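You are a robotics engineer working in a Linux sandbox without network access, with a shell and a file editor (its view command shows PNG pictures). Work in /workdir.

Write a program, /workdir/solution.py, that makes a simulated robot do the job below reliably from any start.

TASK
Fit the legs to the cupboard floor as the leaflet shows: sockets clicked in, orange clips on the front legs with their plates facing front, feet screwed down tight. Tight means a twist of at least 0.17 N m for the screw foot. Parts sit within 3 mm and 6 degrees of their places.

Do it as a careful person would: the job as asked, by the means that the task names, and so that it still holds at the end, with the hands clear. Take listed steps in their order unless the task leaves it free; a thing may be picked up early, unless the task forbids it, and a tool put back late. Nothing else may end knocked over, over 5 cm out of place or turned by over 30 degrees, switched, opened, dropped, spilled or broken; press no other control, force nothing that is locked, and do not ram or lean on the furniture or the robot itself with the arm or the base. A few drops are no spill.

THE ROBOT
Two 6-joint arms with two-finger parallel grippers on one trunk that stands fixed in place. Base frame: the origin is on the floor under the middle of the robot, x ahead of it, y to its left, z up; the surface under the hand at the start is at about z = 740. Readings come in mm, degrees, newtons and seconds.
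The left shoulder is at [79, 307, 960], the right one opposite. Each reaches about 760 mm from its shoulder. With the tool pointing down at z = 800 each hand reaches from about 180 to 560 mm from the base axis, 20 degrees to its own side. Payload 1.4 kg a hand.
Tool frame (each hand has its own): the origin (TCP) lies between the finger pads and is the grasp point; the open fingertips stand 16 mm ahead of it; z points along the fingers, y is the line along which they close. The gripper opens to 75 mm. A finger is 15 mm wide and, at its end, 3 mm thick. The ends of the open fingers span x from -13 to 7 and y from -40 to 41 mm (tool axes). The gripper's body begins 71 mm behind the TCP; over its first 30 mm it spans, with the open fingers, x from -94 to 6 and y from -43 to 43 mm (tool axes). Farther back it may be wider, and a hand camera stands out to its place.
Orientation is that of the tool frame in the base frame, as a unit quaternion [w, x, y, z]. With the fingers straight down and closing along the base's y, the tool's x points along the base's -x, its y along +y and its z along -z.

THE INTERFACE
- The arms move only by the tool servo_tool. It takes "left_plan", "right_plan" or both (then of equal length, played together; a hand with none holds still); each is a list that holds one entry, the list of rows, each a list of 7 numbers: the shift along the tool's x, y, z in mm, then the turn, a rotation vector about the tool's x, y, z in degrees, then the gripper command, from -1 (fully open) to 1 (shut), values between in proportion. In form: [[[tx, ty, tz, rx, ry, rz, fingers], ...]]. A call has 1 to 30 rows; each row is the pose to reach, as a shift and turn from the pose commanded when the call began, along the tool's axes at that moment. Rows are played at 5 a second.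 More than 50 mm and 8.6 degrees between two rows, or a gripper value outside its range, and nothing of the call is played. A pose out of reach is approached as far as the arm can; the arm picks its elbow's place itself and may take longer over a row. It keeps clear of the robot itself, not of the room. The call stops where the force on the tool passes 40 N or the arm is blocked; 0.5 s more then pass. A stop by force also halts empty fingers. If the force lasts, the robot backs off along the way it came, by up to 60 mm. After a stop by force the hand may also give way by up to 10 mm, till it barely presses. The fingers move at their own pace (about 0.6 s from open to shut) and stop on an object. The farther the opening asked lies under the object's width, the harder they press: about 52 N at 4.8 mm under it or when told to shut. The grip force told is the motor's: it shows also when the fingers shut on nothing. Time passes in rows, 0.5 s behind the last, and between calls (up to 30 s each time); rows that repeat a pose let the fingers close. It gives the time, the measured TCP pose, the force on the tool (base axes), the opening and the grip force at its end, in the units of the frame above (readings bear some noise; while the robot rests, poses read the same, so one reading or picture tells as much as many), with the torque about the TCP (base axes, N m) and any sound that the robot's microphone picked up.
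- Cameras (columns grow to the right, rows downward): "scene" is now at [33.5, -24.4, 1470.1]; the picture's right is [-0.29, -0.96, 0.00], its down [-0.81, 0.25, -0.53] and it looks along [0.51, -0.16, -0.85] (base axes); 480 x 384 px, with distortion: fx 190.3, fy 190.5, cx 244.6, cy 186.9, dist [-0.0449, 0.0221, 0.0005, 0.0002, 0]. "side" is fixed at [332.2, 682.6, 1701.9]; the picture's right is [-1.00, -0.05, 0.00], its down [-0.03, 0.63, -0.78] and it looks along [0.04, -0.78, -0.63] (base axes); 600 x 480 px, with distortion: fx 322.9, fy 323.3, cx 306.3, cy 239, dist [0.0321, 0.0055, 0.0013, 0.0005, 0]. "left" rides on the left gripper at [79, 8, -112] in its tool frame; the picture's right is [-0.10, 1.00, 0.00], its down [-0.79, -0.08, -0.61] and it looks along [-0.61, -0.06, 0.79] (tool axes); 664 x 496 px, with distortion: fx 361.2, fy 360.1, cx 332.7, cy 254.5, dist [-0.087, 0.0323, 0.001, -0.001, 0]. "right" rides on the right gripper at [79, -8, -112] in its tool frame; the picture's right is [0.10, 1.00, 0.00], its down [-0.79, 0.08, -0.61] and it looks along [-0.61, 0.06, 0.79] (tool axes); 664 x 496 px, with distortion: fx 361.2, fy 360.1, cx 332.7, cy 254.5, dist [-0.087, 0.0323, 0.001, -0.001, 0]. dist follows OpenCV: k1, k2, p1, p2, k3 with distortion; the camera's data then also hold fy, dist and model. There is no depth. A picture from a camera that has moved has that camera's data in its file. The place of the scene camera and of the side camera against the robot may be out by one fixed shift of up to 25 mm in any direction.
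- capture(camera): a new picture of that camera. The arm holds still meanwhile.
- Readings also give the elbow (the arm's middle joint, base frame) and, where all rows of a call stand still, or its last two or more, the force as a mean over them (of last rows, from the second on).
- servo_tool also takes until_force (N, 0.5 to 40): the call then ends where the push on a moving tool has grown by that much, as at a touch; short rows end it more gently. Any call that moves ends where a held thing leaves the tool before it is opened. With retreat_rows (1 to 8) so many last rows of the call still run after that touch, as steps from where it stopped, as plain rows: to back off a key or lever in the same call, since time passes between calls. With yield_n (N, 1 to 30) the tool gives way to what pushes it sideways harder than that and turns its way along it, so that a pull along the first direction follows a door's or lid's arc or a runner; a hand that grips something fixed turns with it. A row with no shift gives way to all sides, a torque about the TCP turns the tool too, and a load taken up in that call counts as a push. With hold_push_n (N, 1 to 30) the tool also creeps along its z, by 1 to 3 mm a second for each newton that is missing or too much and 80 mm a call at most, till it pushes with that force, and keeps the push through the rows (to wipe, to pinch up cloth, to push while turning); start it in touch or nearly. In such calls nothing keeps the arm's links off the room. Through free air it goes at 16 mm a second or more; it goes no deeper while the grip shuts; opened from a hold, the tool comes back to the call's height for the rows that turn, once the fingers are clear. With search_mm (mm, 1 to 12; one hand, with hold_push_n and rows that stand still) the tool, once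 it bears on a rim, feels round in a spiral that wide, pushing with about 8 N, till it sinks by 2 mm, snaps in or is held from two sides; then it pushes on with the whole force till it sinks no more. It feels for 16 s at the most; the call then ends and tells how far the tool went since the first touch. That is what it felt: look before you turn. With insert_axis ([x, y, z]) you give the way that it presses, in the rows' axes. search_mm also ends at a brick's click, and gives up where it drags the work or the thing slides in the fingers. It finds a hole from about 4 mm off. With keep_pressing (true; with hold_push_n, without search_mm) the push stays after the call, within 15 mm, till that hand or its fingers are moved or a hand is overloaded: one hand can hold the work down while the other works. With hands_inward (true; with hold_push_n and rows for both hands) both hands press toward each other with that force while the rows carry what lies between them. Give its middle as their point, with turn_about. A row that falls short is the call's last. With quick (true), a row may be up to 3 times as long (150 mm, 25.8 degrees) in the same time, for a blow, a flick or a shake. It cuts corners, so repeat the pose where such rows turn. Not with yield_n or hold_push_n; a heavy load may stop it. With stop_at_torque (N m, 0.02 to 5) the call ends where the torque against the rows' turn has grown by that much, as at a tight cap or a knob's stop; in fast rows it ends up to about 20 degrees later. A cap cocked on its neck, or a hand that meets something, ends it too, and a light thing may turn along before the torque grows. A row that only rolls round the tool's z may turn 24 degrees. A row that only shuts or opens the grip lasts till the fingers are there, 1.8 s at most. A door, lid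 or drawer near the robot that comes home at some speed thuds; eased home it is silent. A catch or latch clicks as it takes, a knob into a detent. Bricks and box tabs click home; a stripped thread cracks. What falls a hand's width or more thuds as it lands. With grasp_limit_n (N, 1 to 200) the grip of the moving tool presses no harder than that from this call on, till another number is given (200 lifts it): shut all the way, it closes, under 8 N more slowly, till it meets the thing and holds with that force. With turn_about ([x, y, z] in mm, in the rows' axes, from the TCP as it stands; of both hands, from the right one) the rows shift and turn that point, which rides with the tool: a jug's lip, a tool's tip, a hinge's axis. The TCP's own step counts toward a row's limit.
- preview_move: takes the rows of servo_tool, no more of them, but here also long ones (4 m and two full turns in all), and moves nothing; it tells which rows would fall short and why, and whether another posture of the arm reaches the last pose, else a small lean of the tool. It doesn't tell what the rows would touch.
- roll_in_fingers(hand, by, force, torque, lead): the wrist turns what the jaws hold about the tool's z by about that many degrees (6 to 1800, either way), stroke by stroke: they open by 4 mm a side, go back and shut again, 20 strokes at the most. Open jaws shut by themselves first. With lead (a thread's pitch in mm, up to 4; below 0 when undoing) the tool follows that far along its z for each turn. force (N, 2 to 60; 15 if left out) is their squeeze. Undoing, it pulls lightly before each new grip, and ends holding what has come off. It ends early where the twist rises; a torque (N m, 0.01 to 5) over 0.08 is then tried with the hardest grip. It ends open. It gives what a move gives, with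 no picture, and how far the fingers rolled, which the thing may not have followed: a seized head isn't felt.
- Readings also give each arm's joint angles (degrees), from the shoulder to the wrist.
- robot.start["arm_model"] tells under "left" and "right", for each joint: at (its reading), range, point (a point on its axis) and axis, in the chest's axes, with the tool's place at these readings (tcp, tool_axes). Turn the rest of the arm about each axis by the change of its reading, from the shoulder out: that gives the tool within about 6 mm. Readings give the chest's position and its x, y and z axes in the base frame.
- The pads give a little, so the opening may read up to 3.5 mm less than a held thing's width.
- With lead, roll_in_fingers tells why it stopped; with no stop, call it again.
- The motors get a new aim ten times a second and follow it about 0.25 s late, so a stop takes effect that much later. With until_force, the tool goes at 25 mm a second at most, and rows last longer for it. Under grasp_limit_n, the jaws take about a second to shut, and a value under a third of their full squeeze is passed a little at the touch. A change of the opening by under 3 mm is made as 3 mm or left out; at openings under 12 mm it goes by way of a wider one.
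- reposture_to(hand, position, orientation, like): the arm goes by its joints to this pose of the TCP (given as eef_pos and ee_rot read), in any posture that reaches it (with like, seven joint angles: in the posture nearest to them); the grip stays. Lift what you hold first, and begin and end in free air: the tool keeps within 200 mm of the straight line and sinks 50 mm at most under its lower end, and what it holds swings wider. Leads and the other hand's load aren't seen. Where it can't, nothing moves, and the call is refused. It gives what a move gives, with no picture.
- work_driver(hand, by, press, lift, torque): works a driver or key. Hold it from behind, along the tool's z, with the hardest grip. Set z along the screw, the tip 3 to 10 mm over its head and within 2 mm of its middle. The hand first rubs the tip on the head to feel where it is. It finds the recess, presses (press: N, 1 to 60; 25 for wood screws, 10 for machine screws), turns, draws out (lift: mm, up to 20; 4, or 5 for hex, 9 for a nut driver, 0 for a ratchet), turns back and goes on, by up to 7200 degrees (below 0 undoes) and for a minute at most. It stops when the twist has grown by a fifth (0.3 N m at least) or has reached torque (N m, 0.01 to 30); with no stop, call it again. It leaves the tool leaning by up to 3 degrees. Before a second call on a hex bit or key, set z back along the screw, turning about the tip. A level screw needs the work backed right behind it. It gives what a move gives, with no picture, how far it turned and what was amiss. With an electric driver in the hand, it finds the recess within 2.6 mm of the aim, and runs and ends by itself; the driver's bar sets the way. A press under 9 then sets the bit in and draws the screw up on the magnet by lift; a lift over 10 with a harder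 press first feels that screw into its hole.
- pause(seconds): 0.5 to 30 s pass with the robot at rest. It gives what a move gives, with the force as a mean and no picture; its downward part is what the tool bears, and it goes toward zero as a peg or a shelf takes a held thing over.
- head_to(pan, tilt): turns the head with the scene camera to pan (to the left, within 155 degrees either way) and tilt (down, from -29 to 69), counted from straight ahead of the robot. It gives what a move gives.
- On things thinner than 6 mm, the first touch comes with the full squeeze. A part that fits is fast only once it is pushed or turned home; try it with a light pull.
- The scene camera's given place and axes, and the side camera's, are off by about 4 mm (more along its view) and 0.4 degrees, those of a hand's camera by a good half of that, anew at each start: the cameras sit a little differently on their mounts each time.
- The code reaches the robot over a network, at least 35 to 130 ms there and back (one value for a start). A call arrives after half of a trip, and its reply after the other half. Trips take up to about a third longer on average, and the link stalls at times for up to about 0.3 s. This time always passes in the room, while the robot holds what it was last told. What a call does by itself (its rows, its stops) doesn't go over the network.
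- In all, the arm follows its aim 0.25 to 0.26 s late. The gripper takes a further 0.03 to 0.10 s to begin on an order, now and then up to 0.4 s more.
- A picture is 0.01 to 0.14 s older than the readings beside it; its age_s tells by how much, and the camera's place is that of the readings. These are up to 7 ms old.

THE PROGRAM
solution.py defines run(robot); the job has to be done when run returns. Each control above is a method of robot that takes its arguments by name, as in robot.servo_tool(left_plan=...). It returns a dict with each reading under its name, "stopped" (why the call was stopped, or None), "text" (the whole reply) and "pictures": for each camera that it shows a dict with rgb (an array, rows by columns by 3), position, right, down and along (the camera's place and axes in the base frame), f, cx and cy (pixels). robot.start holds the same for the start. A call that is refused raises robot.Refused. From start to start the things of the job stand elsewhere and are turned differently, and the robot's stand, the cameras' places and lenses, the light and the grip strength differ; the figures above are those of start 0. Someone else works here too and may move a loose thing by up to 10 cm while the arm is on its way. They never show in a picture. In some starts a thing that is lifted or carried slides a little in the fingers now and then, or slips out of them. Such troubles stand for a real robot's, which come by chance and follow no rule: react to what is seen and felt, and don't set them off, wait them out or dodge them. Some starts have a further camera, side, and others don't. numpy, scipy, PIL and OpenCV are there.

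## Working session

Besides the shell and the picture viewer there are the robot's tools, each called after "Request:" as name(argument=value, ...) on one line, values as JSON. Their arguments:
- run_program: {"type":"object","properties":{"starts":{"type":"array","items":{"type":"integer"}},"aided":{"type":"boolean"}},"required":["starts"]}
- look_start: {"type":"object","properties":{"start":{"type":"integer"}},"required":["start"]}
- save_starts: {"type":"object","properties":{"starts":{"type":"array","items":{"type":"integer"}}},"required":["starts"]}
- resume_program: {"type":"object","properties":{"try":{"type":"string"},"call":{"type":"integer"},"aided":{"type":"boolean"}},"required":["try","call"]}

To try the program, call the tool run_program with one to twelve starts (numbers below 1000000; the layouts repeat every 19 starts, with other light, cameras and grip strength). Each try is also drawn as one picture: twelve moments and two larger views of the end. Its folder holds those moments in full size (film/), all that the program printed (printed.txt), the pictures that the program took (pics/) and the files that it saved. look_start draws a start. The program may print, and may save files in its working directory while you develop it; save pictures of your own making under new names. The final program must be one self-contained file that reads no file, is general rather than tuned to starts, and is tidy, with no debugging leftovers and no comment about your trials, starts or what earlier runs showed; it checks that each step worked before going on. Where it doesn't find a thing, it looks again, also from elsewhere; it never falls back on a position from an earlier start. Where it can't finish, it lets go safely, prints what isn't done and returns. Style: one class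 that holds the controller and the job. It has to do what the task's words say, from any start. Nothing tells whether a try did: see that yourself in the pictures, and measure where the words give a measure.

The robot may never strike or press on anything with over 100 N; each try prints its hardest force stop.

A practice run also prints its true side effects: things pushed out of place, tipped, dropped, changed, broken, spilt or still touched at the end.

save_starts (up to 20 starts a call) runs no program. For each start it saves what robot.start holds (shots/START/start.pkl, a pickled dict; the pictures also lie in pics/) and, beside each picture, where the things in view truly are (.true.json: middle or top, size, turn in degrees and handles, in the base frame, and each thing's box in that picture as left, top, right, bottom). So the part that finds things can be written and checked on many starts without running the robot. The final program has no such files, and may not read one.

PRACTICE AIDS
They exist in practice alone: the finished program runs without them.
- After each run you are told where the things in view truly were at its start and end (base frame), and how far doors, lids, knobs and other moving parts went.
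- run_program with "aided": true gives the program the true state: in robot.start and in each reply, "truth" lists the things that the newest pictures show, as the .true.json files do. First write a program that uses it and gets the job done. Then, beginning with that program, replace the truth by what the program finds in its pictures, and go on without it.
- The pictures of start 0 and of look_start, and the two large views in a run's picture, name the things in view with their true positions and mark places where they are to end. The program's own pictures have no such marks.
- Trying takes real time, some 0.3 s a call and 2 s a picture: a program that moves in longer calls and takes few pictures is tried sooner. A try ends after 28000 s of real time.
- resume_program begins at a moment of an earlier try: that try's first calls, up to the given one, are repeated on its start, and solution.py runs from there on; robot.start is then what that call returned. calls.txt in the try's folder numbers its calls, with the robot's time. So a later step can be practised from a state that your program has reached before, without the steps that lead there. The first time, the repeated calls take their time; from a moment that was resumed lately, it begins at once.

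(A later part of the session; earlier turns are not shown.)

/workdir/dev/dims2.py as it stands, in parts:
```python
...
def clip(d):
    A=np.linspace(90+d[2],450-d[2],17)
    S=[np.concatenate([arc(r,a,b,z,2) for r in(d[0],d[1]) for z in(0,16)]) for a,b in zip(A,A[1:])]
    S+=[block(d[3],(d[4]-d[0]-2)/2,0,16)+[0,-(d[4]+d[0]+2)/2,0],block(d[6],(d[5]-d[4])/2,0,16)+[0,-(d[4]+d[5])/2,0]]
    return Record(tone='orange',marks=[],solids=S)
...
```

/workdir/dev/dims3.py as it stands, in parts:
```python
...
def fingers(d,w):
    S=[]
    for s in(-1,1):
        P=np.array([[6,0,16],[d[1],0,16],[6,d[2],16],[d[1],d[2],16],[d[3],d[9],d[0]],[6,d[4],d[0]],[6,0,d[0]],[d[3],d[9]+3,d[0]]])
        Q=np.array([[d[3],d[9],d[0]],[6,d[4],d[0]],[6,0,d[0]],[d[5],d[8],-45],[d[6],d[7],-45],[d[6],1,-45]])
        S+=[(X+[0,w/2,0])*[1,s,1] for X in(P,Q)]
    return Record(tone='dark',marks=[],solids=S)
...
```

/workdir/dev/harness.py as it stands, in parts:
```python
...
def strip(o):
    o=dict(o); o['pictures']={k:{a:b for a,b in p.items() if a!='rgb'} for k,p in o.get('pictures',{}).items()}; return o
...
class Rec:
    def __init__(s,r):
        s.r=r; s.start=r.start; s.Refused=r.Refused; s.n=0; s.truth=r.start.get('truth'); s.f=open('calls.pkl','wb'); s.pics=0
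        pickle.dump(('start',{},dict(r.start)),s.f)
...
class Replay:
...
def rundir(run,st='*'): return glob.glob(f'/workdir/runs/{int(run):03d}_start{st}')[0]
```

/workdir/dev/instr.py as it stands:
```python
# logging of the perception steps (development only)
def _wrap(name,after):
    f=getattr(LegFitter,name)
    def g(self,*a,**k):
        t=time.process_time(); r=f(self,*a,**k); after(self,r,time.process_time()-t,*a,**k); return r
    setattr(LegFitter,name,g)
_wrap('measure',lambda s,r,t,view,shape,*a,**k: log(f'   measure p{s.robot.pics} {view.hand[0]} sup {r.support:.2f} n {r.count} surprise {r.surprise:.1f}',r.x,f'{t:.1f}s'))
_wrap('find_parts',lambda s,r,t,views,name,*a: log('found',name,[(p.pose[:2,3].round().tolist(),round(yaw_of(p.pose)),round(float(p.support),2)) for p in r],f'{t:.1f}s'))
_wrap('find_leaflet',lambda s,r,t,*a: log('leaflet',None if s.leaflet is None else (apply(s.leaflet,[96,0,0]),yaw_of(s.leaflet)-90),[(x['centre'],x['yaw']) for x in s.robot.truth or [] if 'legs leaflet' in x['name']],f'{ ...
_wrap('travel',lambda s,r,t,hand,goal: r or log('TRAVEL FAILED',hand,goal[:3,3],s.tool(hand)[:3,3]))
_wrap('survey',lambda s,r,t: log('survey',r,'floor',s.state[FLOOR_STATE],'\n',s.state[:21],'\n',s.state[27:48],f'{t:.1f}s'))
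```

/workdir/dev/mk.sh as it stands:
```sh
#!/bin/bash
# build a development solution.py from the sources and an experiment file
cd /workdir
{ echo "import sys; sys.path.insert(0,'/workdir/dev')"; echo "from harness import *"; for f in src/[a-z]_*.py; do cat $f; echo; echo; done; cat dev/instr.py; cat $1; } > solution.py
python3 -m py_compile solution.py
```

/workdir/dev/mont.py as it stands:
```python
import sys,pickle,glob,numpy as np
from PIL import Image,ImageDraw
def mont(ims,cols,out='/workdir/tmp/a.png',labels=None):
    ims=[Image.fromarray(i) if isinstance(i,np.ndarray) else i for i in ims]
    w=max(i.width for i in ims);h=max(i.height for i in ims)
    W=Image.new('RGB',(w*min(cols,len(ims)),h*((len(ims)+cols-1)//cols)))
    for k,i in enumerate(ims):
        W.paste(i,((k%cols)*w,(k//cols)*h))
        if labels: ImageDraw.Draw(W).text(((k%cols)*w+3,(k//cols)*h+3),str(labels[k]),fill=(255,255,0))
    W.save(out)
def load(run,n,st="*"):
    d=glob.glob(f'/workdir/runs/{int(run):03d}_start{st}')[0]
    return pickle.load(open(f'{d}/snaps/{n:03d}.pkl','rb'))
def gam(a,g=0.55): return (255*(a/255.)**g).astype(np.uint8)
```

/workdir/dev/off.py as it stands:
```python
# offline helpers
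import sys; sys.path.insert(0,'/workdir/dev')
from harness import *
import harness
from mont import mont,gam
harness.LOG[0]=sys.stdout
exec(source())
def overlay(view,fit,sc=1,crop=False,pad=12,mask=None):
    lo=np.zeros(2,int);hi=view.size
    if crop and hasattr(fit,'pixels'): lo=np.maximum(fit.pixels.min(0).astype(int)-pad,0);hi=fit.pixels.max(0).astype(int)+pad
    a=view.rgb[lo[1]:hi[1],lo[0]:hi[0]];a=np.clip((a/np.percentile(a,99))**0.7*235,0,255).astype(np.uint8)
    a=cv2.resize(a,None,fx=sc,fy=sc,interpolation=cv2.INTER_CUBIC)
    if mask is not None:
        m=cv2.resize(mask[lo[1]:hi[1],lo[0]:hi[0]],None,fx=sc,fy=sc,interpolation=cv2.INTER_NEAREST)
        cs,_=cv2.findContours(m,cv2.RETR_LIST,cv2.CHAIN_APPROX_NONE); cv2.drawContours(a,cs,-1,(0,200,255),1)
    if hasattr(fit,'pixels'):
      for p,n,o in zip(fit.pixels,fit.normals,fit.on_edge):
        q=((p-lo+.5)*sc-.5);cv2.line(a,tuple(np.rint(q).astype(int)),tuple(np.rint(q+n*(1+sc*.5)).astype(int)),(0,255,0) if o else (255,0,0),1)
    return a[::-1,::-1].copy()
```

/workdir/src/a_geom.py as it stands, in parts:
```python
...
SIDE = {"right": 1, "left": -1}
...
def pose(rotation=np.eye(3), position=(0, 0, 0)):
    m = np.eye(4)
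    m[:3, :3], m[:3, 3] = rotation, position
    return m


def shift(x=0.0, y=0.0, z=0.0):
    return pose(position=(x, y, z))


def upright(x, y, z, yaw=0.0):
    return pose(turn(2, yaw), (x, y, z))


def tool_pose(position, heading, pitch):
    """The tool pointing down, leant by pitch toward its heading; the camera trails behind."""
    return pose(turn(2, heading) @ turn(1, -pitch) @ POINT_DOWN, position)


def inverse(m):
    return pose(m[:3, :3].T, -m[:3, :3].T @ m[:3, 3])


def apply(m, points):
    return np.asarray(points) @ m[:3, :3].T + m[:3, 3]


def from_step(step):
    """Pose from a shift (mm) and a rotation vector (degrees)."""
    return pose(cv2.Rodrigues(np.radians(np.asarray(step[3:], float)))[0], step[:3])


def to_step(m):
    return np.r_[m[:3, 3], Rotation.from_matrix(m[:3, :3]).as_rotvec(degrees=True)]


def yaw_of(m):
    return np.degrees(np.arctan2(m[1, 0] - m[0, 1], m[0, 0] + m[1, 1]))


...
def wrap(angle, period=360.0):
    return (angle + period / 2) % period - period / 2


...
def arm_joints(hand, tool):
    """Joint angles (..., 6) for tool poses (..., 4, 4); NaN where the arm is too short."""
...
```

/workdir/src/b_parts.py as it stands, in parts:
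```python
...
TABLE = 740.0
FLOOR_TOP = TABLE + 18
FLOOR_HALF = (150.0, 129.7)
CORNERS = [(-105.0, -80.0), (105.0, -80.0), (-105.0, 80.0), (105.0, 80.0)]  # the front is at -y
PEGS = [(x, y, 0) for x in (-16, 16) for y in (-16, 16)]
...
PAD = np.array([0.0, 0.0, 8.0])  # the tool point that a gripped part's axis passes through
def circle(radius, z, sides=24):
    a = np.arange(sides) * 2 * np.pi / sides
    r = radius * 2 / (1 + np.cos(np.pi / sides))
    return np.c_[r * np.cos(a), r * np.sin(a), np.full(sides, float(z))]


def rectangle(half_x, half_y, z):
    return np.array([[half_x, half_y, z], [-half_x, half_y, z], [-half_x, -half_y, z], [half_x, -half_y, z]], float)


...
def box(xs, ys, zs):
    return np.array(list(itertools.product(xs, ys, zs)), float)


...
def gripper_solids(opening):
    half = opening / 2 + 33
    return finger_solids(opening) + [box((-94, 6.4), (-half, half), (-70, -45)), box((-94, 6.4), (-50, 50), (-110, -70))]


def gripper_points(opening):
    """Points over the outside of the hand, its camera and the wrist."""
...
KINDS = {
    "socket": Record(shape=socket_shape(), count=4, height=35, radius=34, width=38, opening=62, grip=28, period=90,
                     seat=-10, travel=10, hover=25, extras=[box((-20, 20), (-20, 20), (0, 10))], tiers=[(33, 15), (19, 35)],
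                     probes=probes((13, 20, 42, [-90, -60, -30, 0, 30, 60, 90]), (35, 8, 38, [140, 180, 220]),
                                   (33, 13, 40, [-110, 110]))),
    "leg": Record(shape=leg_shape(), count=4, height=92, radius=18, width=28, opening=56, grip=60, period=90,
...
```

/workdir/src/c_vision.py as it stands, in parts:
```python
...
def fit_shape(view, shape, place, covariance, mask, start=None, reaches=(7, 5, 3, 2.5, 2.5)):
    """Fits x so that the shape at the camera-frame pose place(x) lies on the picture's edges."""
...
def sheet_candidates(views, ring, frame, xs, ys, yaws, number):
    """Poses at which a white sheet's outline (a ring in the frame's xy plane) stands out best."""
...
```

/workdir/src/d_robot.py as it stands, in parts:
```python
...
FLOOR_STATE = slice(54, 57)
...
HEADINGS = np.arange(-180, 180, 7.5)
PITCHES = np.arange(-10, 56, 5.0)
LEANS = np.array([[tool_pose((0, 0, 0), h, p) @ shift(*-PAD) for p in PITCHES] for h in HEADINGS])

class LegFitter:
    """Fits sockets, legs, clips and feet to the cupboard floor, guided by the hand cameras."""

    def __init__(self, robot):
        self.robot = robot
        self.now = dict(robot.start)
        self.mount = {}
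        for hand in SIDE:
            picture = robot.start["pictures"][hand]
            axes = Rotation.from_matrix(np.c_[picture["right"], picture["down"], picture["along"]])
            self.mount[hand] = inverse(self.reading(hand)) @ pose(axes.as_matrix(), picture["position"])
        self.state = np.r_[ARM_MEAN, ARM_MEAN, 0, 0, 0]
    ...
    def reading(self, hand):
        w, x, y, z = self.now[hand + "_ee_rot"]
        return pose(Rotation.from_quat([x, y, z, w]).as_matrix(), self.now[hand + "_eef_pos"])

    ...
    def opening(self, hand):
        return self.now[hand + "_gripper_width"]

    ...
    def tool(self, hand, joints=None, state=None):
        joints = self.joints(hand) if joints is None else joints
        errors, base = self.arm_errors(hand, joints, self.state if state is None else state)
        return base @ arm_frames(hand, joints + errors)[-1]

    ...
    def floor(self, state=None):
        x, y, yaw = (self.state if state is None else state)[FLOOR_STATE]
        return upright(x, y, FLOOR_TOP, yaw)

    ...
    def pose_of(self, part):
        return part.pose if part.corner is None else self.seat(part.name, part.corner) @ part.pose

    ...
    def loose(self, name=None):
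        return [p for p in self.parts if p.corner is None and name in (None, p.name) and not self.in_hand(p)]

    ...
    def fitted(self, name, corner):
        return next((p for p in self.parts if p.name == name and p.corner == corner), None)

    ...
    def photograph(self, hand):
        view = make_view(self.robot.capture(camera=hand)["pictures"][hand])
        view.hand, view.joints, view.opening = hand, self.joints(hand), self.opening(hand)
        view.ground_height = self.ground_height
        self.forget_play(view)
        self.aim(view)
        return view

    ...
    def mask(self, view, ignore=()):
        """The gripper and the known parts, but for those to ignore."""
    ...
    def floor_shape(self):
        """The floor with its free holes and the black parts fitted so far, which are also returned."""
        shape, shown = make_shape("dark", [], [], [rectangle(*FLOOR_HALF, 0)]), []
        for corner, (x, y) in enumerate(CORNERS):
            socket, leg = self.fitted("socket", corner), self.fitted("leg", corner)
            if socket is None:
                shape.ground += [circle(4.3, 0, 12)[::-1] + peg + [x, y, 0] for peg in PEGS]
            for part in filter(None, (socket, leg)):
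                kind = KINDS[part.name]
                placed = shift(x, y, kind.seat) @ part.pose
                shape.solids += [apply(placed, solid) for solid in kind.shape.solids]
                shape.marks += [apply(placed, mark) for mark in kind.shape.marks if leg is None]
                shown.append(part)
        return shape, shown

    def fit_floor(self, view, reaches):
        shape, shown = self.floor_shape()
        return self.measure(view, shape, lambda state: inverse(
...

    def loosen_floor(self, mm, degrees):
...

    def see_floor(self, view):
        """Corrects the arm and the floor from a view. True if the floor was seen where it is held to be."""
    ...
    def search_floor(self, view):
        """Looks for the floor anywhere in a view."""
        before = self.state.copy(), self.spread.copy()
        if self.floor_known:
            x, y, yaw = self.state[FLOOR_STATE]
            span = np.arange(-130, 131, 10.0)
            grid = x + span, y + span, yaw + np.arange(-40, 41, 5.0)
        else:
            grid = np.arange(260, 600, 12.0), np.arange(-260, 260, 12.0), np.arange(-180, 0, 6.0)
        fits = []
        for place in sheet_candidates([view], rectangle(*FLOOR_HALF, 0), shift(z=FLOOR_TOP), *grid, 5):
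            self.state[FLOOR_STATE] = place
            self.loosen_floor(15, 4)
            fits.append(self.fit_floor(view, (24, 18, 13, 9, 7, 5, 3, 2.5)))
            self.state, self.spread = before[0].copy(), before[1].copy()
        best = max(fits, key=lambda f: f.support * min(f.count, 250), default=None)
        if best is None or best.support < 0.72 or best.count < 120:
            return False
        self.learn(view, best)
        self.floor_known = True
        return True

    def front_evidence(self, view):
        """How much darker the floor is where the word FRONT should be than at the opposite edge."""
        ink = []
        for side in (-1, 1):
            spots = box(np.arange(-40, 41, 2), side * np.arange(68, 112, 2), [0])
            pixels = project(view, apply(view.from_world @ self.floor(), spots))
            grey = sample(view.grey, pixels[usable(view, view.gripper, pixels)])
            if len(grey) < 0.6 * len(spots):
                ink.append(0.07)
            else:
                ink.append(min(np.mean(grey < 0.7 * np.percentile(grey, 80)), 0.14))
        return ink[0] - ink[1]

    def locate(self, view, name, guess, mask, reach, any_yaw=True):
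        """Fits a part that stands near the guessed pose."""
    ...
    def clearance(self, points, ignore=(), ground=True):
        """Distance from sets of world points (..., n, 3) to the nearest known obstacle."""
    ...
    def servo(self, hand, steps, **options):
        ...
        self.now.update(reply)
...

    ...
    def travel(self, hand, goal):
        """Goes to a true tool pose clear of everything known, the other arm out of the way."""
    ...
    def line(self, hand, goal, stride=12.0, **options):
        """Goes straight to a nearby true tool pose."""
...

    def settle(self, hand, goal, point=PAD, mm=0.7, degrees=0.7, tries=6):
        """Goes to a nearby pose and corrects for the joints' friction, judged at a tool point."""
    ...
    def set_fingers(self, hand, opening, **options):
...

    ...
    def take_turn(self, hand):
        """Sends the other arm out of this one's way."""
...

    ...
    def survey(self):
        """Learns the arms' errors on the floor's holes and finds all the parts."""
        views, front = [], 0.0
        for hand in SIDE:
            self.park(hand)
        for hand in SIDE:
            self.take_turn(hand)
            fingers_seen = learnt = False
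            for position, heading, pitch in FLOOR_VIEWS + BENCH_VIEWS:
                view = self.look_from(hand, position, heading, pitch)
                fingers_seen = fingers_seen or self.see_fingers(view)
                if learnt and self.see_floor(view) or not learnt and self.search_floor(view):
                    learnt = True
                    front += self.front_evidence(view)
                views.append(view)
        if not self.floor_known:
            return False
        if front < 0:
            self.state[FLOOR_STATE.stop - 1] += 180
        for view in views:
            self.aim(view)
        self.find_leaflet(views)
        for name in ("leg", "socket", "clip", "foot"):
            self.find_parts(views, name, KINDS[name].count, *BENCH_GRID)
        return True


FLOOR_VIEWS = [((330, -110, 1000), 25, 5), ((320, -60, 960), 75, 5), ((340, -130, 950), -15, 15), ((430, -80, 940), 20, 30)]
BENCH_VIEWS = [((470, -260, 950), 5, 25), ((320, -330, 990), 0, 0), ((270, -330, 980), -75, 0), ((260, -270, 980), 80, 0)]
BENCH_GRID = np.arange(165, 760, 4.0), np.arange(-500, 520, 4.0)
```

```bash
cd /workdir; python3 - <<'EOF'
import re
p='src/b_parts.py'; s=open(p).read()
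s=s.replace("FLOOR_HALF = (150.0, 129.7)","FLOOR_HALF = (150.3, 130.3)").replace("[(-105.0, -80.0), (105.0, -80.0), (-105.0, 80.0), (105.0, 80.0)]","[(-105.0, -75.0), (105.0, -75.0), (-105.0, 85.0), (105.0, 85.0)]")
s=s.replace("box((-94, 6.4), (-half, half), (-70, -45)), box((-94, 6.4), (-50, 50), (-110, -70))]","box((-80, 6.4), (-half, half), (-70, -50)), box((-80, 6.4), (-50, 50), (-110, -70))]").replace("half = opening / 2 + 33","half = opening / 2 + 25")
open(p,'w').write(s)
p='src/d_robot.py'; s=open(p).read()
s=s.replace("circle(4.3, 0, 12)","circle(3.9, 0, 12)")
i=s.index("\n\nFLOOR_VIEWS = ["); tail=s[i:].strip(); s=s[:i]
s=s.replace("\n\n\nclass LegFitter","\n"+tail+"\n\n\nclass LegFitter")
s=s.replace("""        for place in sheet_candidates([view], rectangle(*FLOOR_HALF, 0), shift(z=FLOOR_TOP), *grid, 5):
            self.state[FLOOR_STATE] = place
            self.loosen_floor(15, 4)
            fits.append(self.fit_floor(view, (24, 18, 13, 9, 7, 5, 3, 2.5)))
            self.state, self.spread = before[0].copy(), before[1].copy()
        best = max(fits, key=lambda f: f.support * min(f.count, 250), default=None)
        if best is None or best.support < 0.72 or best.count < 120:
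""","""        places = sheet_candidates([view], rectangle(*FLOOR_HALF, 0), shift(z=FLOOR_TOP), *grid, 5)
        for place, half_turn in itertools.product(places, [0] if self.floor_known else [0, 180]):
            self.state[FLOOR_STATE] = np.add(place, [0, 0, half_turn])
            self.loosen_floor(15, 4)
            fit = self.fit_floor(view, (24, 18, 13, 9, 7, 5, 3, 2.5))
            fit.merit = fit.support * min(fit.count / 250, 1) + self.front_evidence(view, fit.to_camera)
            fits.append(fit)
            self.state, self.spread = before[0].copy(), before[1].copy()
        best = max(fits, key=lambda f: f.merit, default=None)
        if best is None or best.support < 0.8 or best.count < (120 if self.floor_known else 250):
""")
s=s.replace("def front_evidence(self, view):","@staticmethod\n    def front_evidence(view, to_camera):").replace("apply(view.from_world @ self.floor(), spots)","apply(to_camera, spots)")
s=s.replace("""        views, front = [], 0.0
""","""        views = []
""").replace("""                if learnt and self.see_floor(view) or not learnt and self.search_floor(view):
                    learnt = True
                    front += self.front_evidence(view)
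""","""                if learnt:
                    self.see_floor(view)
                else:
                    learnt = self.search_floor(view)
""").replace("""        if front < 0:
            self.state[FLOOR_STATE.stop - 1] += 180
""","")
open(p,'w').write(s)
EOF
cat > tmp/t1.py <<'EOF'
exec(open('/workdir/dev/off.py').read())
exec(open('/workdir/dev/instr.py').read())
ims=[]
old=LegFitter.learn
def learn(s,view,fit):
    ims.append(overlay(view,fit,mask=view.gripper)); old(s,view,fit)
LegFitter.learn=learn
class R(Replay):
    def __getattr__(s,name):
        if name=='servo_tool': return lambda **k: {'stopped':None}
        def cap(**k):
            while True:
                n,k0,o=pickle.load(s.f)
                if n=='capture': break
                f.now.update(o)
            for c in o['pictures']: o['pictures'][c]['rgb']=np.array(Image.open(s.files[s.pics]).convert('RGB'))
            s.pics+=1; return o
        return cap
LegFitter.travel=lambda *a:True
f=LegFitter(R(rundir(8)))
try: f.survey()
except Replay.End: pass
mont(ims[5:7],2)
EOF
python3 tmp/t1.py | cut -c1-180; python3 -c "
import json;d=json.load(open('/workdir/shots/13/pics/000_side.true.json')) if False else None
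import glob;print(glob.glob('/workdir/shots/13/*')+glob.glob('/workdir/shots/13/*/*'))"
```

```text
   measure p1 r sup 0.88 n 149 surprise 1.0 [ 0.1  0.3  0.5 -0.1  0.3 -0. ] 0.0s
   measure p1 r sup 1.00 n 422 surprise 1.2 [-7.7 -6.7 -2.7  0.5 -1.6 -1.7] 0.0s
   measure p1 r sup 0.72 n 419 surprise 1.2 [ 7.8  6.7 -2.6 -0.5  1.7 -1.7] 0.0s
   measure p1 r sup 0.43 n 412 surprise 5.5 [13.3  1.9 22.1  8.2  1.5 -2.5] 0.0s
   measure p1 r sup 0.43 n 408 surprise 5.2 [-13.2  -1.9  21.   -7.8  -1.5  -2.5] 0.0s
   measure p1 r sup 0.39 n 398 surprise 1.3 [-1.4  2.3  6.9  1.4  0.2 -1.5] 0.0s
   measure p1 r sup 0.41 n 401 surprise 1.3 [ 1.1 -1.8  6.6 -1.6 -0.4 -1.6] 0.0s
   measure p1 r sup 0.41 n 410 surprise 4.0 [ 6.3 -9.8 12.6 -4.4 -1.6 -1.8] 0.0s
   measure p1 r sup 0.39 n 414 surprise 4.0 [-6.1  9.8 12.8  4.5  1.6 -1.8] 0.0s
   measure p1 r sup 0.41 n 423 surprise 3.2 [12.7 -4.  16.9  4.1  3.4 -1.6] 0.0s
   measure p1 r sup 0.44 n 422 surprise 2.1 [-12.3   0.6  11.8   1.4  -3.3  -1.2] 0.0s
   measure p2 r sup 1.00 n 345 surprise 2.5 [-3.9 -1.5 -0.  -0.1  0.2  0.3] 0.0s
   measure p3 r sup 1.00 n 422 surprise 1.4 [ 0.8  0.9  0.3  0.1 -0.1 -0.2] 0.0s
   measure p4 r sup 1.00 n 324 surprise 3.6 [-3.4 -3.7 -0.2 -0.5  0.3  0.3] 0.0s
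   measure p5 r sup 1.00 n 245 surprise 1.8 [ 0.4 -2.2 -1.9 -0.2 -0.3  0.1] 0.0s
   measure p6 r sup 1.00 n 302 surprise 1.4 [ 1.4 -0.7 -1.2 -0.2 -0.1 -0.1] 0.0s
   measure p7 r sup 1.00 n 95 surprise 1.1 [ 0.3 -0.3 -0.6 -0.1  0.  -0.2] 0.0s
   measure p8 r sup 1.00 n 252 surprise 1.4 [-1.1  0.4  0.1  0.1  0.1  0.1] 0.0s
   measure p9 l sup 0.91 n 134 surprise 1.5 [-0.5 -1.3 -3.7  0.   0.2  0.1] 0.0s
   measure p9 l sup 0.99 n 333 surprise 1.9 [-8.6 -5.   8.6  1.1 -2.2 -2.6] 0.0s
   measure p9 l sup 0.43 n 353 surprise 3.2 [-3.2 -4.6 -0.1  3.4 -2.1 -2.5] 0.0s
   measure p9 l sup 0.38 n 372 surprise 2.1 [-11.9  -0.6  17.8   1.5   0.3   2.6] 0.0s
   measure p9 l sup 0.38 n 296 surprise 2.1 [-23.6  -3.   10.6   1.   -1.4  -2.5] 0.0s
   measure p9 l sup 0.33 n 402 surprise 1.5 [-10.1  12.1  13.5   1.6  -0.6   2.6] 0.0s
   measure p10 l sup 0.98 n 390 surprise 3.2 [ 1.5 -7.1  1.9 -0.1 -0.5 -0.2] 0.0s
   measure p11 l sup 1.00 n 260 surprise 1.8 [-2.6  0.7 -0.3 -0.1  0.2  0.3] 0.0s
   measure p12 l sup 1.00 n 327 surprise 2.9 [ 3.3 -3.2 -0.4 -0.3 -0.2 -0.3] 0.0s
   measure p13 l sup 1.00 n 216 surprise 1.1 [-1.2 -1.1 -1.7 -0.2  0.2  0.1] 0.0s
   measure p14 l sup 0.99 n 210 surprise 1.4 [-1.3 -1.  -1.1 -0.1  0.1 -0. ] 0.0s
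   measure p15 l sup 0.00 n 0 surprise 0.0 [0. 0. 0. 0. 0. 0.] 0.0s
   measure p15 l sup 0.00 n 0 surprise 0.0 [0. 0. 0. 0. 0. 0.] 0.0s
   measure p16 l sup 0.99 n 87 surprise 0.5 [ 0.2  0.5  0.9  0.1 -0.  -0. ] 0.0s
leaflet (array([741.1,  -1.4, 740. ]), np.float64(-94.0)) [] 0.6s
found leg [([526.0, -307.0], 10, 0.98), ([355.0, -284.0], -4, 0.94), ([233.0, -158.0], 20, 0.68)] 1.7s
found socket [([345.0, 173.0], 81, 0.95), ([439.0, 155.0], 97, 0.88), ([523.0, 156.0], 28, 0.82), ([238.0, 159.0], 49, 0.82)] 1.2s
found clip [([429.0, -295.0], -127, 0.87), ([274.0, -307.0], -55, 0.72)] 2.2s
found foot [([542.0, 263.0], 0, 0.97), ([436.0, 264.0], 0, 0.97), ([243.0, 255.0], 0, 0.94), ([356.0, 266.0], 0, 0.93)] 1.1s
survey True floor [425.4 -74.7 -91.5] 
 [-0.3  0.1  0.2  2.3  0.4 -2.7  4.  -3.3 -1.5  0.2 -0.7  0.6  1.4  3.7  0.1  0.   0.1  0.   0.   0.6  1. ] 
 [ 0.  -0.2  0.   0.1 -2.2 -0.2 -2.2  0.8 -1.3 -0.1 -0.8 -0.  -0.3 -0.5  0.  -0.2 -0.1  0.   0.   0.4  1. ] 8.5s
['/workdir/shots/13/start.pkl', '/workdir/shots/13/pics', '/workdir/shots/13/pics/000_scene.png', '/workdir/shots/13/pics/000_left.json', '/workdir/shots/13/pics/000_left.png', '/workdir/shots/13/pics/000_side.true.json', '/workdir/shots/13/pics/000_scene.json', '/workdir/shots/13/pics/000_scene.true.json', '/workdir/shots/13/pics/000_right.true.json', '/workdir/shots/13/pics/000_right.png', '/workdir/shots/13/pics/000_left.true.json', '/workdir/shots/13/pics/000_side.json', '/workdir/shots/13/pics/000_right.json', '/workdir/shots/13/pics/000_side.png']
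```

```bash
cd /workdir; python3 -c "
import json;d=json.load(open('/workdir/shots/13/pics/000_side.true.json'))
print(type(d), d.keys() if isinstance(d,dict) else '')
L=d if isinstance(d,list) else d['things']
for x in L: print(x)
" | cut -c1-260; tail -30 runs/008_start13/calls.txt | cut -c1-200 | head -8; ls runs/008_start13; ls shots/0/pics
```

```text
<class 'dict'> dict_keys(['time_s', 'things'])
{'name': 'cupboard floor', 'centre': [429.0, -76.0, 749.0], 'size': [300.0, 259.0, 18.0], 'yaw': -92.0, 'tilt': 0, 'foot_top_z': [740.0, 758.0], 'box': [111, 174, 139, 184]}
{'name': 'cabinet leg', 'centre': [230.0, -224.0, 786.0], 'size': [35.0, 35.0, 92.0], 'yaw': -139.0, 'tilt': 0, 'foot_top_z': [740.0, 832.0]}
{'name': 'cabinet leg', 'centre': [235.0, -157.0, 786.0], 'size': [35.0, 35.0, 92.0], 'yaw': -72.0, 'tilt': 0, 'foot_top_z': [740.0, 832.0]}
{'name': 'cabinet leg', 'centre': [356.0, -287.0, 786.0], 'size': [35.0, 35.0, 92.0], 'yaw': -94.0, 'tilt': 0, 'foot_top_z': [740.0, 832.0]}
{'name': 'cabinet leg', 'centre': [527.0, -314.0, 786.0], 'size': [35.0, 35.0, 92.0], 'yaw': -83.0, 'tilt': 0, 'foot_top_z': [740.0, 832.0]}
{'name': 'plinth clip', 'centre': [270.0, -315.0, 748.0], 'size': [44.0, 46.0, 16.0], 'yaw': -56.0, 'tilt': 0, 'foot_top_z': [740.0, 756.0]}
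{'name': 'plinth clip', 'centre': [422.0, -294.0, 748.0], 'size': [44.0, 46.0, 16.0], 'yaw': -127.0, 'tilt': 0, 'foot_top_z': [740.0, 756.0]}
{'name': 'leg socket', 'centre': [244.0, 159.0, 757.0], 'size': [52.0, 52.0, 35.0], 'yaw': -42.0, 'tilt': 0, 'foot_top_z': [740.0, 775.0]}
{'name': 'screw foot', 'centre': [252.0, 251.0, 756.0], 'size': [50.0, 50.0, 32.0], 'yaw': -167.0, 'tilt': 0, 'foot_top_z': [740.0, 772.0]}
{'name': 'leg socket', 'centre': [350.0, 171.0, 757.0], 'size': [52.0, 52.0, 35.0], 'yaw': -100.0, 'tilt': 0, 'foot_top_z': [740.0, 775.0]}
{'name': 'screw foot', 'centre': [362.0, 263.0, 756.0], 'size': [50.0, 50.0, 32.0], 'yaw': -168.0, 'tilt': 0, 'foot_top_z': [740.0, 772.0]}
{'name': 'leg socket', 'centre': [443.0, 153.0, 757.0], 'size': [52.0, 52.0, 35.0], 'yaw': -84.0, 'tilt': 0, 'foot_top_z': [740.0, 775.0]}
{'name': 'screw foot', 'centre': [550.0, 260.0, 756.0], 'size': [50.0, 50.0, 32.0], 'yaw': -58.0, 'tilt': 0, 'foot_top_z': [740.0, 772.0]}
{'name': 'leg socket', 'centre': [528.0, 154.0, 757.0], 'size': [52.0, 52.0, 35.0], 'yaw': -62.0, 'tilt': 0, 'foot_top_z': [740.0, 775.0]}
{'name': 'screw foot', 'centre': [442.0, 262.0, 756.0], 'size': [50.0, 50.0, 32.0], 'yaw': 62.0, 'tilt': 0, 'foot_top_z': [740.0, 772.0]}
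{'name': 'star knob', 'centre': [336.0, 440.0, 832.0], 'size': [36.0, 31.0, 23.0], 'yaw': -90.0, 'tilt': 0, 'foot_top_z': [821.0, 844.0]}
15 19.7 s capture
16 22.0 s servo_tool
17 23.1 s servo_tool
18 23.2 s capture
19 25.3 s servo_tool
20 27.2 s servo_tool
21 29.0 s servo_tool
22 29.1 s capture
calls.pkl
calls.txt
film
film.png
log.txt
pics
printed.txt
solution.py
000_left.json
000_left.png
000_left.true.json
000_right.json
000_right.png
000_right.true.json
000_scene.json
000_scene.png
000_scene.true.json
000_side.json
000_side.png
000_side.true.json
```

```bash
cd /workdir; cat > src/e_job.py <<'EOF'
    # ------------------------------------------------------------ choosing grasps

    def awkwardness(self, hand, tools, opening, rise, ignore):
        """How hard it is for a hand to come down by rise to each of these tool poses; inf if it can't."""
        room = np.minimum(self.room(hand, tools), self.room(hand, shift(z=rise) @ tools))
        costs, near = np.full(room.shape, np.inf), room > 2
        if near.any():
            points, tools = gripper_points(opening), tools[near]
            placed = points @ tools[:, :3, :3].transpose(0, 2, 1) + tools[:, None, :3, 3]
            gap = np.minimum(self.clearance(placed, ignore, ground=False), self.clearance(placed[:, points[:, 2] < -10], ignore))
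            sway = arm_joints(hand, tools)[:, 4] - 90
            cost = 30 / room[near] + np.maximum(12 - gap, 0) ** 2 / 12 + (np.nan_to_num(sway) / 40) ** 2
            costs[near] = np.where(gap > 0, cost, np.inf)
        return costs

    def lean_costs(self, hand, name, place, opening, ignore):
        """Awkwardness of each heading and pitch for a hand on a part at this place."""
        kind = KINDS[name]
        tools = shift(*apply(place, [0, 0, kind.grip])) @ LEANS
        costs = self.awkwardness(hand, tools, opening, kind.travel + kind.hover, ignore)
        return costs + ((PITCHES - 18) / 22) ** 2

    def pick_costs(self, hand, part):
        kind = KINDS[part.name]
        costs = self.lean_costs(hand, part.name, self.pose_of(part), kind.opening, [part])
        if part.name == "clip":
            skew = np.abs(wrap(HEADINGS - yaw_of(self.pose_of(part)) - 90, 180))
            costs += np.where(skew < 20, (skew / 12) ** 2, np.inf)[:, None]
        return costs

    def put_costs(self, hand, name, place, ignore):
        return self.lean_costs(hand, name, place, min(KINDS[name].width + 14, 75), ignore)

    @staticmethod
    def pair_up(name, start, pick_costs, end, put_costs):
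        """The cheapest grasp that serves at both ends: its cost, heading and pitch."""
        period = KINDS[name].period or 7.5
        steps = {int(round((yaw_of(end) - yaw_of(start) + spin) / 7.5)) for spin in np.arange(0, 360, period)}
        costs = pick_costs + np.min([np.roll(put_costs, -step, 0) for step in steps], 0)
        heading, pitch = np.unravel_index(costs.argmin(), costs.shape)
        return Record(cost=costs[heading, pitch], heading=HEADINGS[heading], pitch=PITCHES[pitch])

    def stack(self, corner):
        return [p for p in self.parts if p.corner == corner]

    def options(self, name, corners):
        """For each loose part and corner, the best way to take the one to the other."""
        parts = self.loose(name)
        table = {}
        for hand in SIDE:
            picks = [self.pick_costs(hand, part) for part in parts]
            for corner in corners:
                seat = self.seat(name, corner)
                puts = self.put_costs(hand, name, seat, self.stack(corner))
                for index, part in enumerate(parts):
                    way = self.pair_up(name, part.pose, picks[index], seat, puts)
                    way.hand, way.part, way.corner, way.ease = hand, part, corner, puts.min()
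                    if (index, corner) not in table or way.cost < table[index, corner].cost:
                        table[index, corner] = way
        return table

    # ------------------------------------------------------------ taking hold

    def see_part(self, view, part):
        """Corrects a loose part's place from a view. False if it isn't there."""
        fit = self.locate(view, part.name, part.pose, self.mask(view, [part]), 36)
        if fit.support < 0.6 or fit.count < 30:
            return False
        part.pose = upright(*fit.pose[:2, 3], part.pose[2, 3], yaw_of(fit.pose))
        return True

    def see_held(self, view):
        """Corrects how the held part sits in the fingers from a view."""
        part = self.held[view.hand]
        kind = KINDS[part.name]
        pivot = shift(*apply(inverse(part.grasp), PAD))
        axes = pose(part.grasp[:3, :3].T)

        def place(x):
            return part.grasp @ pivot @ axes @ from_step(x[:6]) @ inverse(axes) @ upright(0, 0, 0, x[6]) @ inverse(pivot)

        spread = np.diag([2.5, 0.7, 2.5, 0.7, 3, 0.7, 5 if kind.period else 0.01]) ** 2
        fit = fit_shape(view, kind.shape, lambda x: view.from_tool @ place(x), spread, self.mask(view, [part]),
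                        reaches=(14, 10, 7, 5, 3, 2.5))
        if fit.support < 0.55:
            return False
        part.grasp = place(fit.x)
        return True

    def pick(self, hand, part, heading, pitch):
        kind = KINDS[part.name]
        self.fingers[hand] = 1 - kind.opening / 37.5

        def grip_pose():
            return tool_pose(apply(part.pose, [0, 0, kind.grip]), heading, pitch) @ shift(*-PAD)

        above = shift(z=kind.height - kind.grip + 24)
        if not self.travel(hand, above @ grip_pose()):
            return False
        view = self.photograph(hand)
        if not self.see_part(view, part):
            return False
        self.line(hand, above @ grip_pose())
        self.settle(hand, grip_pose(), mm=1.2, degrees=1.5, tries=4)
        self.set_fingers(hand, 0)
        if not kind.width - 5 < self.opening(hand) < kind.width + 3:
            return False
        part.grasp = inverse(self.tool(hand)) @ part.pose
        part.grasp[1, 3] -= apply(part.grasp, [0, 0, kind.grip])[1]
        self.held[hand] = part
        self.see_held(self.photograph(hand))
        self.line(hand, shift(z=30) @ self.tool(hand))
        return True

    def holding_pose(self, hand, place, ignore):
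        """The tool pose that has the held part at a place, turned the handiest way that its symmetry allows."""
        part = self.held[hand]
        kind = KINDS[part.name]
        spins = np.arange(0, 360, kind.period or 7.5)
        tools = np.array([place @ upright(0, 0, 0, spin) @ inverse(part.grasp) for spin in spins])
        costs = self.awkwardness(hand, tools, min(kind.width + 14, 75), kind.travel + kind.hover, ignore)
        return spins[costs.argmin()] if np.isfinite(costs.min()) else None

    def press(self, hand, newtons, rows=5, **options):
        down = self.reading(hand)[:3, :3].T @ self.correction(hand) @ [0, 0, -1]
        return self.servo(hand, [np.zeros(6)] * rows, hold_push_n=newtons, insert_axis=[float(v) for v in down], **options)

    def correction(self, hand):
        return self.reading(hand)[:3, :3] @ self.tool(hand)[:3, :3].T
EOF
cat > tmp/t3.py <<'EOF'
exec(open('/workdir/dev/off.py').read())
import json
NAMES={'leg socket':'socket','cabinet leg':'leg','plinth clip':'clip','screw foot':'foot'}
def scene(st):
    S=pickle.load(open(f'/workdir/shots/{st}/start.pkl','rb'))
    things={}
    for fn in glob.glob(f'/workdir/shots/{st}/pics/*.true.json'):
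        for x in json.load(open(fn))['things']: things[x['name'],tuple(x['centre'])]=x
    f=LegFitter(Record(start=S))
    for x in things.values():
        if x['name']=='cupboard floor': f.state[FLOOR_STATE]=x['centre'][0],x['centre'][1],x['yaw']
        if 'legs leaflet' in x['name']: f.leaflet=upright(*x['centre'][:2],TABLE,x['yaw']+90)@shift(-96)
        if x['name'] in NAMES:
            n=NAMES[x['name']]
            f.parts.append(Record(name=n,pose=upright(*x['centre'][:2],TABLE,x['yaw'])@shift(0,7*(n=='clip')),corner=None,grasp=None,failures=0))
    return f
if __name__=='__main__':
  for st in range(19):
    f=scene(st); out=[]; t=time.time()
    if f.leaflet is None: f.leaflet=upright(f.state[54]+220,f.state[55],TABLE,0)
    for name in KINDS:
        corners=[0,1] if name=='clip' else [0,1,2,3]
        n=len(f.loose(name))
        if n<len(corners): out.append(f'{name} n={n}'); continue
        T=f.options(name,corners)
        best=min(itertools.permutations(range(n),len(corners)),key=lambda p:sum(min(T[i,c].cost,40) for i,c in zip(p,corners)))
        out.append(name+' '+' '.join(f'{T[i,c].hand[0]}{T[i,c].pitch:.0f}:{T[i,c].cost:.0f}' for i,c in zip(best,corners)))
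        for i,c in zip(best,corners): T[i,c].part.corner=c; T[i,c].part.pose=np.eye(4)
    print(st,f.state[FLOOR_STATE],' | '.join(out),f'{time.time()-t:.0f}s')
EOF
python3 tmp/t3.py
```

```text
0 [ 453. -126.   -9.] socket l30:2 r20:1 l20:1 r25:2 | leg r15:2 r20:1 r20:1 r30:2 | clip r20:2 r20:3 | foot l30:2 r30:2 l20:1 l55:9 3s
1 [356.  87. -13.] socket l-10:8 l20:1 l10:2 l20:1 | leg r20:1 r20:1 l5:3 l20:1 | clip r0:4 r20:2 | foot l15:1 l25:2 l-10:8 l20:1 3s
2 [ 327. -108.  -86.] socket l15:1 r-10:13 l20:1 r20:1 | leg r20:1 r5:3 r25:1 r15:1 | clip r10:2 r-10:14 | foot l-10:14 l40:4 l20:1 r30:2 3s
3 [ 356. -118.  -88.] socket l20:1 r15:2 l20:1 r20:1 | leg r15:1 r15:2 r25:1 r20:1 | clip r10:2 r0:3 | foot l20:1 l55:10 l25:1 r25:2 3s
4 [345.  35. -90.] socket l-10:12 l20:1 l15:2 l25:1 | leg r20:1 r5:2 l25:2 r20:1 | clip r10:4 r10:2 | foot l-10:15 l20:1 l20:1 l25:2 3s
5 [345. -15. -90.] socket l-10:8 l20:1 l15:2 l25:2 | leg r20:1 r5:3 l25:2 r20:1 | clip r10:3 r10:3 | foot l-10:15 l20:1 l20:1 l30:2 3s
6 [406.  30. -85.] socket l15:2 l20:1 l20:1 l30:2 | leg r30:2 r20:1 l30:2 r30:3 | clip r20:2 r15:1 | foot l15:2 l25:1 l20:1 l40:4 3s
7 [327.  40. -87.] socket l-10:12 l20:1 l15:2 l20:1 | leg r25:1 r5:3 l30:2 r20:1 | clip r10:3 r10:2 | foot l15:3 l20:1 l20:1 l45:6 3s
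8 [300.  40. -87.] socket l-10:8 l-10:5 l25:1 l30:2 | leg r-10:inf r5:3 l20:1 r20:1 | clip r-10:inf r10:2 | foot l-10:15 l20:1 l20:1 l25:1 3s
9 [440. -52. -88.] socket l20:1 l25:2 l25:1 r25:1 | leg r20:2 r15:1 r35:2 r25:1 | clip r20:2 r20:1 | foot l15:2 l35:3 l25:2 r30:2 3s
10 [417.  19. -91.] socket l15:2 l20:1 l20:1 r-10:inf | leg r25:2 r15:1 l25:2 r30:2 | clip r20:3 r15:1 | foot l15:2 l20:1 l25:1 l35:3 3s
11 [453.  26.   7.] socket l20:1 r30:2 l15:1 l25:1 | leg r20:1 r30:2 r20:1 l25:2 | clip r15:2 r40:7 | foot l25:2 l40:4 l15:2 l25:1 3s
12 [445. -69. -90.] socket l20:1 r15:1 l25:1 r20:1 | leg r20:1 r5:3 r30:3 r20:1 | clip r20:2 r15:2 | foot l20:1 l35:3 l25:2 r30:2 3s
13 [429. -76. -92.] socket l20:1 r20:2 l25:1 r25:2 | leg r5:3 r5:2 r30:2 r20:1 | clip r20:2 r0:3 | foot l20:1 l30:2 l25:2 r30:2 3s
14 [367.  -9. -84.] socket l-10:12 l20:1 l20:1 r25:2 | leg r25:3 r5:14 r30:2 r20:2 | clip r-10:inf r15:2 | foot l-10:14 l20:2 l20:1 l35:3 3s
15 [420.  -8. -89.] socket l15:1 l25:2 l20:1 r25:2 | leg r20:1 r20:1 l35:3 r25:1 | clip r20:2 r20:1 | foot l15:2 l25:1 l20:2 l40:4 3s
16 [480.  24. -93.] socket l15:1 l20:1 l25:1 l40:4 | leg r30:2 r20:1 l30:2 r30:2 | clip r35:4 r20:1 | foot l15:2 l20:2 l25:2 l45:4 2s
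17 [319.  -8. -85.] socket l-10:12 l20:1 l15:1 r25:2 | leg r15:2 r5:2 r25:2 r20:1 | clip r10:2 r0:3 | foot l-5:4 l25:1 l20:1 r-10:inf 3s
18 [487. -20. -88.] socket l20:1 l25:2 l25:2 r30:3 | leg r25:2 r20:1 l35:3 r25:2 | clip r25:2 r15:2 | foot l20:1 l30:2 l30:2 r50:6 2s
```

```bash
cd /workdir; cat >> dev/instr.py <<'EOF'
def checkpoint(f):
    d={k:v for k,v in f.__dict__.items() if k not in('robot','now')}
    pickle.dump(d,open(f'ck{f.robot.n+getattr(f.robot,"base",0)}.pkl','wb')); log('CHECKPOINT',f.robot.n+getattr(f.robot,"base",0))
def resume(robot,run,n):
    f=LegFitter.__new__(LegFitter); f.robot=Rec(robot); f.robot.base=n; f.now=dict(robot.start); f.__dict__.update(pickle.load(open(rundir(run)+f'/ck{n}.pkl','rb'))); return f
TRUE={'socket':'leg socket','leg':'cabinet leg','clip':'plinth clip','foot':'screw foot','floor':'cupboard floor'}
def true(f,name,near):
    L=[x for x in f.robot.truth or [] if x['name']==TRUE[name]]
    if not L: return None
    x=min(L,key=lambda x:np.linalg.norm(np.array(x['centre'])-near)); return x['centre'],x['yaw'],x['tilt']
def save(view,fit,name,sc=2,mask=None):
    lo=np.maximum(fit.pixels.min(0).astype(int)-25,0);hi=fit.pixels.max(0).astype(int)+25
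    a=view.rgb[lo[1]:hi[1],lo[0]:hi[0]];a=np.clip((a/np.percentile(a,99))**0.6*235,0,255).astype(np.uint8)
    if max(a.shape)>330: sc=1
    a=cv2.resize(a,None,fx=sc,fy=sc,interpolation=cv2.INTER_CUBIC)
    for p,n,o in zip(fit.pixels,fit.normals,fit.on_edge):
        q=((p-lo+.5)*sc-.5);cv2.line(a,tuple(np.rint(q).astype(int)),tuple(np.rint(q+n*2).astype(int)),(0,255,0) if o else (255,0,0),1)
    Image.fromarray(a[::-1,::-1]).save(name)
_fit=fit_shape; LAST=[None]
def fit_shape(*a,**k):
    LAST[0]=_fit(*a,**k); return LAST[0]
def _held(s,r,t,view,*a):
    fit=LAST[0]; log(f'   held p{s.robot.pics} {r} sup {fit.support:.2f} n {fit.count}',fit.x,'sd',np.sqrt(fit.covariance.diagonal()))
    if hasattr(fit,'pixels'): save(view,fit,f'held{s.robot.pics}.png')
_wrap('see_held',_held)
def _loc(s,r,t,view,name,guess,mask,reach,*a,**k):
    if reach>10:
        log(f'   locate p{s.robot.pics} {name} sup {r.support:.2f} n {r.count}',(r.pose-guess)[:3,3],round(wrap(yaw_of(r.pose)-yaw_of(guess),KINDS[name].period or 1),1),f'{t:.1f}s')
        if hasattr(r,'pixels'): save(view,r,f'loc{s.robot.pics}.png')
_wrap('locate',_loc)
def _settle(s,r,t,hand,goal,*a,**k):
    here=s.tool(hand); log('   settle',r,(here-goal)[:3,3],to_step(inverse(goal)@here)[3:],'#',s.robot.n)
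_wrap('settle',_settle)
_wrap('pick',lambda s,r,t,hand,part,*a: log('PICK',r,hand,part.name,part.pose[:3,3],a,'w',s.opening(hand),'#',s.robot.n,s.now['clock']))
EOF
cat > dev/x2.py <<'EOF'
def rel(f,hand,place,tag):
    part=f.held[hand]; P=f.tool(hand)@part.grasp; e=to_step(inverse(place)@P)
    log(tag,'rel seat',e,'true',true(f,part.name,P[:3,3]),true(f,'floor',P[:3,3]),'F',f.now[hand+'_contact_force'])
def run(robot):
    f=LegFitter(Rec(robot)); f.survey(); checkpoint(f)
    name='socket'; kind=KINDS[name]
    for corner in (3,2,1,0):
        corners=[c for c in range(4) if not f.fitted(name,c)]
        T=f.options(name,corners); n=len(f.loose(name))
        best=min(itertools.permutations(range(n),len(corners)),key=lambda p:sum(min(T[i,c].cost,40) for i,c in zip(p,corners)))
        way=T[best[corners.index(corner)],corner]; hand=way.hand; part=way.part
        f.take_turn(hand)
        if not f.pick(hand,part,way.heading,way.pitch): return
        spin=f.holding_pose(hand,f.seat(name,corner),[])
        place=lambda: f.seat(name,corner)@upright(0,0,0,spin)
        goal=lambda z: shift(z=z)@place()@inverse(part.grasp)
        f.travel(hand,goal(kind.travel+kind.hover))
        v=f.photograph(hand); f.see_floor(v); f.see_held(v); rel(f,hand,place(),'hover')
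        f.settle(hand,goal(kind.travel+5),apply(part.grasp,[0,0,0]))
        v=f.photograph(hand); f.see_floor(v); f.see_held(v); rel(f,hand,place(),'low')
        f.settle(hand,goal(kind.travel+3),apply(part.grasp,[0,0,0])); checkpoint(f)
        rel(f,hand,place(),'ready')
        if corner%2: f.press(hand,22,search_mm=5)
        else: f.press(hand,22,rows=15)
        rel(f,hand,place(),'pressed')
        f.loosen_floor(2,.5)
        v=f.photograph(hand); f.see_floor(v); f.see_held(v); rel(f,hand,place(),'seen')
        f.set_fingers(hand,kind.width+14); f.held[hand]=None; part.corner=corner; part.pose=np.eye(4)
        f.line(hand,shift(z=35)@f.tool(hand))
        v=f.photograph(hand); f.see_floor(v); save(v,LAST[0],f'after{corner}.png'); log('after',true(f,name,place()[:3,3]),true(f,'floor',place()[:3,3]))
    checkpoint(f)
EOF
dev/mk.sh dev/x2.py
```

```text
(no output)
```

Request:
run_program(starts=[13], aided=true)

```text
start 13: the program crashed; ended at 60 s after 44 calls; force stops 0; side effects: none; picture: runs/009_start13/film.png
truly, at the start (base frame, mm): cupboard floor middle [429.0, -76.0, 749.0], turned -92.0 degrees; cabinet leg middle [230.0, -224.0, 786.0], turned -139.0 degrees; cabinet leg middle [235.0, -157.0, 786.0], turned -72.0 degrees; cabinet leg middle [356.0, -287.0, 786.0], turned -94.0 degrees; cabinet leg middle [527.0, -314.0, 786.0], turned -83.0 degrees; plinth clip middle [270.0, -315.0, 748.0], turned -56.0 degrees; plinth clip middle [422.0, -294.0, 748.0], turned -127.0 degrees; leg socket middle [244.0, 159.0, 757.0], turned -42.0 degrees; screw foot middle [252.0, 251.0, 756.0], turned -167.0 degrees; leg socket middle [350.0, 171.0, 757.0], turned -100.0 degrees; screw foot middle [362.0, 263.0,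 756.0], turned -168.0 degrees; leg socket middle [443.0, 153.0, 757.0], turned -84.0 degrees; screw foot middle [550.0, 260.0, 756.0], turned -58.0 degrees; leg socket middle [528.0, 154.0, 757.0], turned -62.0 degrees; screw foot middle [442.0, 262.0, 756.0], turned 62.0 degrees; star knob middle [336.0, 440.0, 832.0], turned -90.0 degrees
truly, at the end (base frame, mm): cupboard floor middle [429.0, -76.0, 749.0], turned -92.0 degrees; cabinet leg middle [230.0, -224.0, 786.0], turned -139.0 degrees; cabinet leg middle [235.0, -157.0, 786.0], turned -72.0 degrees; cabinet leg middle [356.0, -287.0, 786.0], turned -94.0 degrees; cabinet leg middle [527.0, -314.0, 786.0], turned -83.0 degrees; plinth clip middle [270.0, -315.0, 748.0], turned -56.0 degrees; plinth clip middle [422.0, -294.0, 748.0], turned -127.0 degrees; leg socket middle [244.0, 159.0, 757.0], turned -42.0 degrees; screw foot middle [252.0, 251.0, 756.0], turned -167.0 degrees; leg socket middle [350.0, 171.0, 757.0], turned -100.0 degrees; screw foot middle [362.0, 263.0, 756.0], turned -168.0 degrees; leg socket middle [443.0, 153.0, 757.0], turned -84.0 degrees; screw foot middle [550.0, 260.0, 756.0], turned -58.0 degrees; leg socket middle [528.0, 154.0, 757.0], turned -62.0 degrees; screw foot middle [442.0, 262.0, 756.0], turned 62.0 degrees; star knob middle [336.0, 440.0, 832.0], turned -90.0 degrees
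Traceback (most recent call last):
  File "solution.py", line 1143, in run
    f=LegFitter(Rec(robot)); f.survey(); checkpoint(f)
                                         ~~~~~~~~~~^^^
  File "solution.py", line 1107, in checkpoint
    pickle.dump(d,open(f'ck{f.robot.n+getattr(f.robot,"base",0)}.pkl','wb')); log('CHECKPOINT',f.robot.n+getattr(f.robot,"base",0))
                            ~~~~~~~~~^~~~~~~~~~~~~~~~~~~~~~~~~~
TypeError: unsupported operand type(s) for +: 'int' and 'function'
```

```bash
cd /workdir; sed -i 's/s.r=r; s.start=r.start;/s.r=r; s.base=0; s.start=r.start;/' dev/harness.py; dev/mk.sh dev/x2.py
```

```text
(no output)
```

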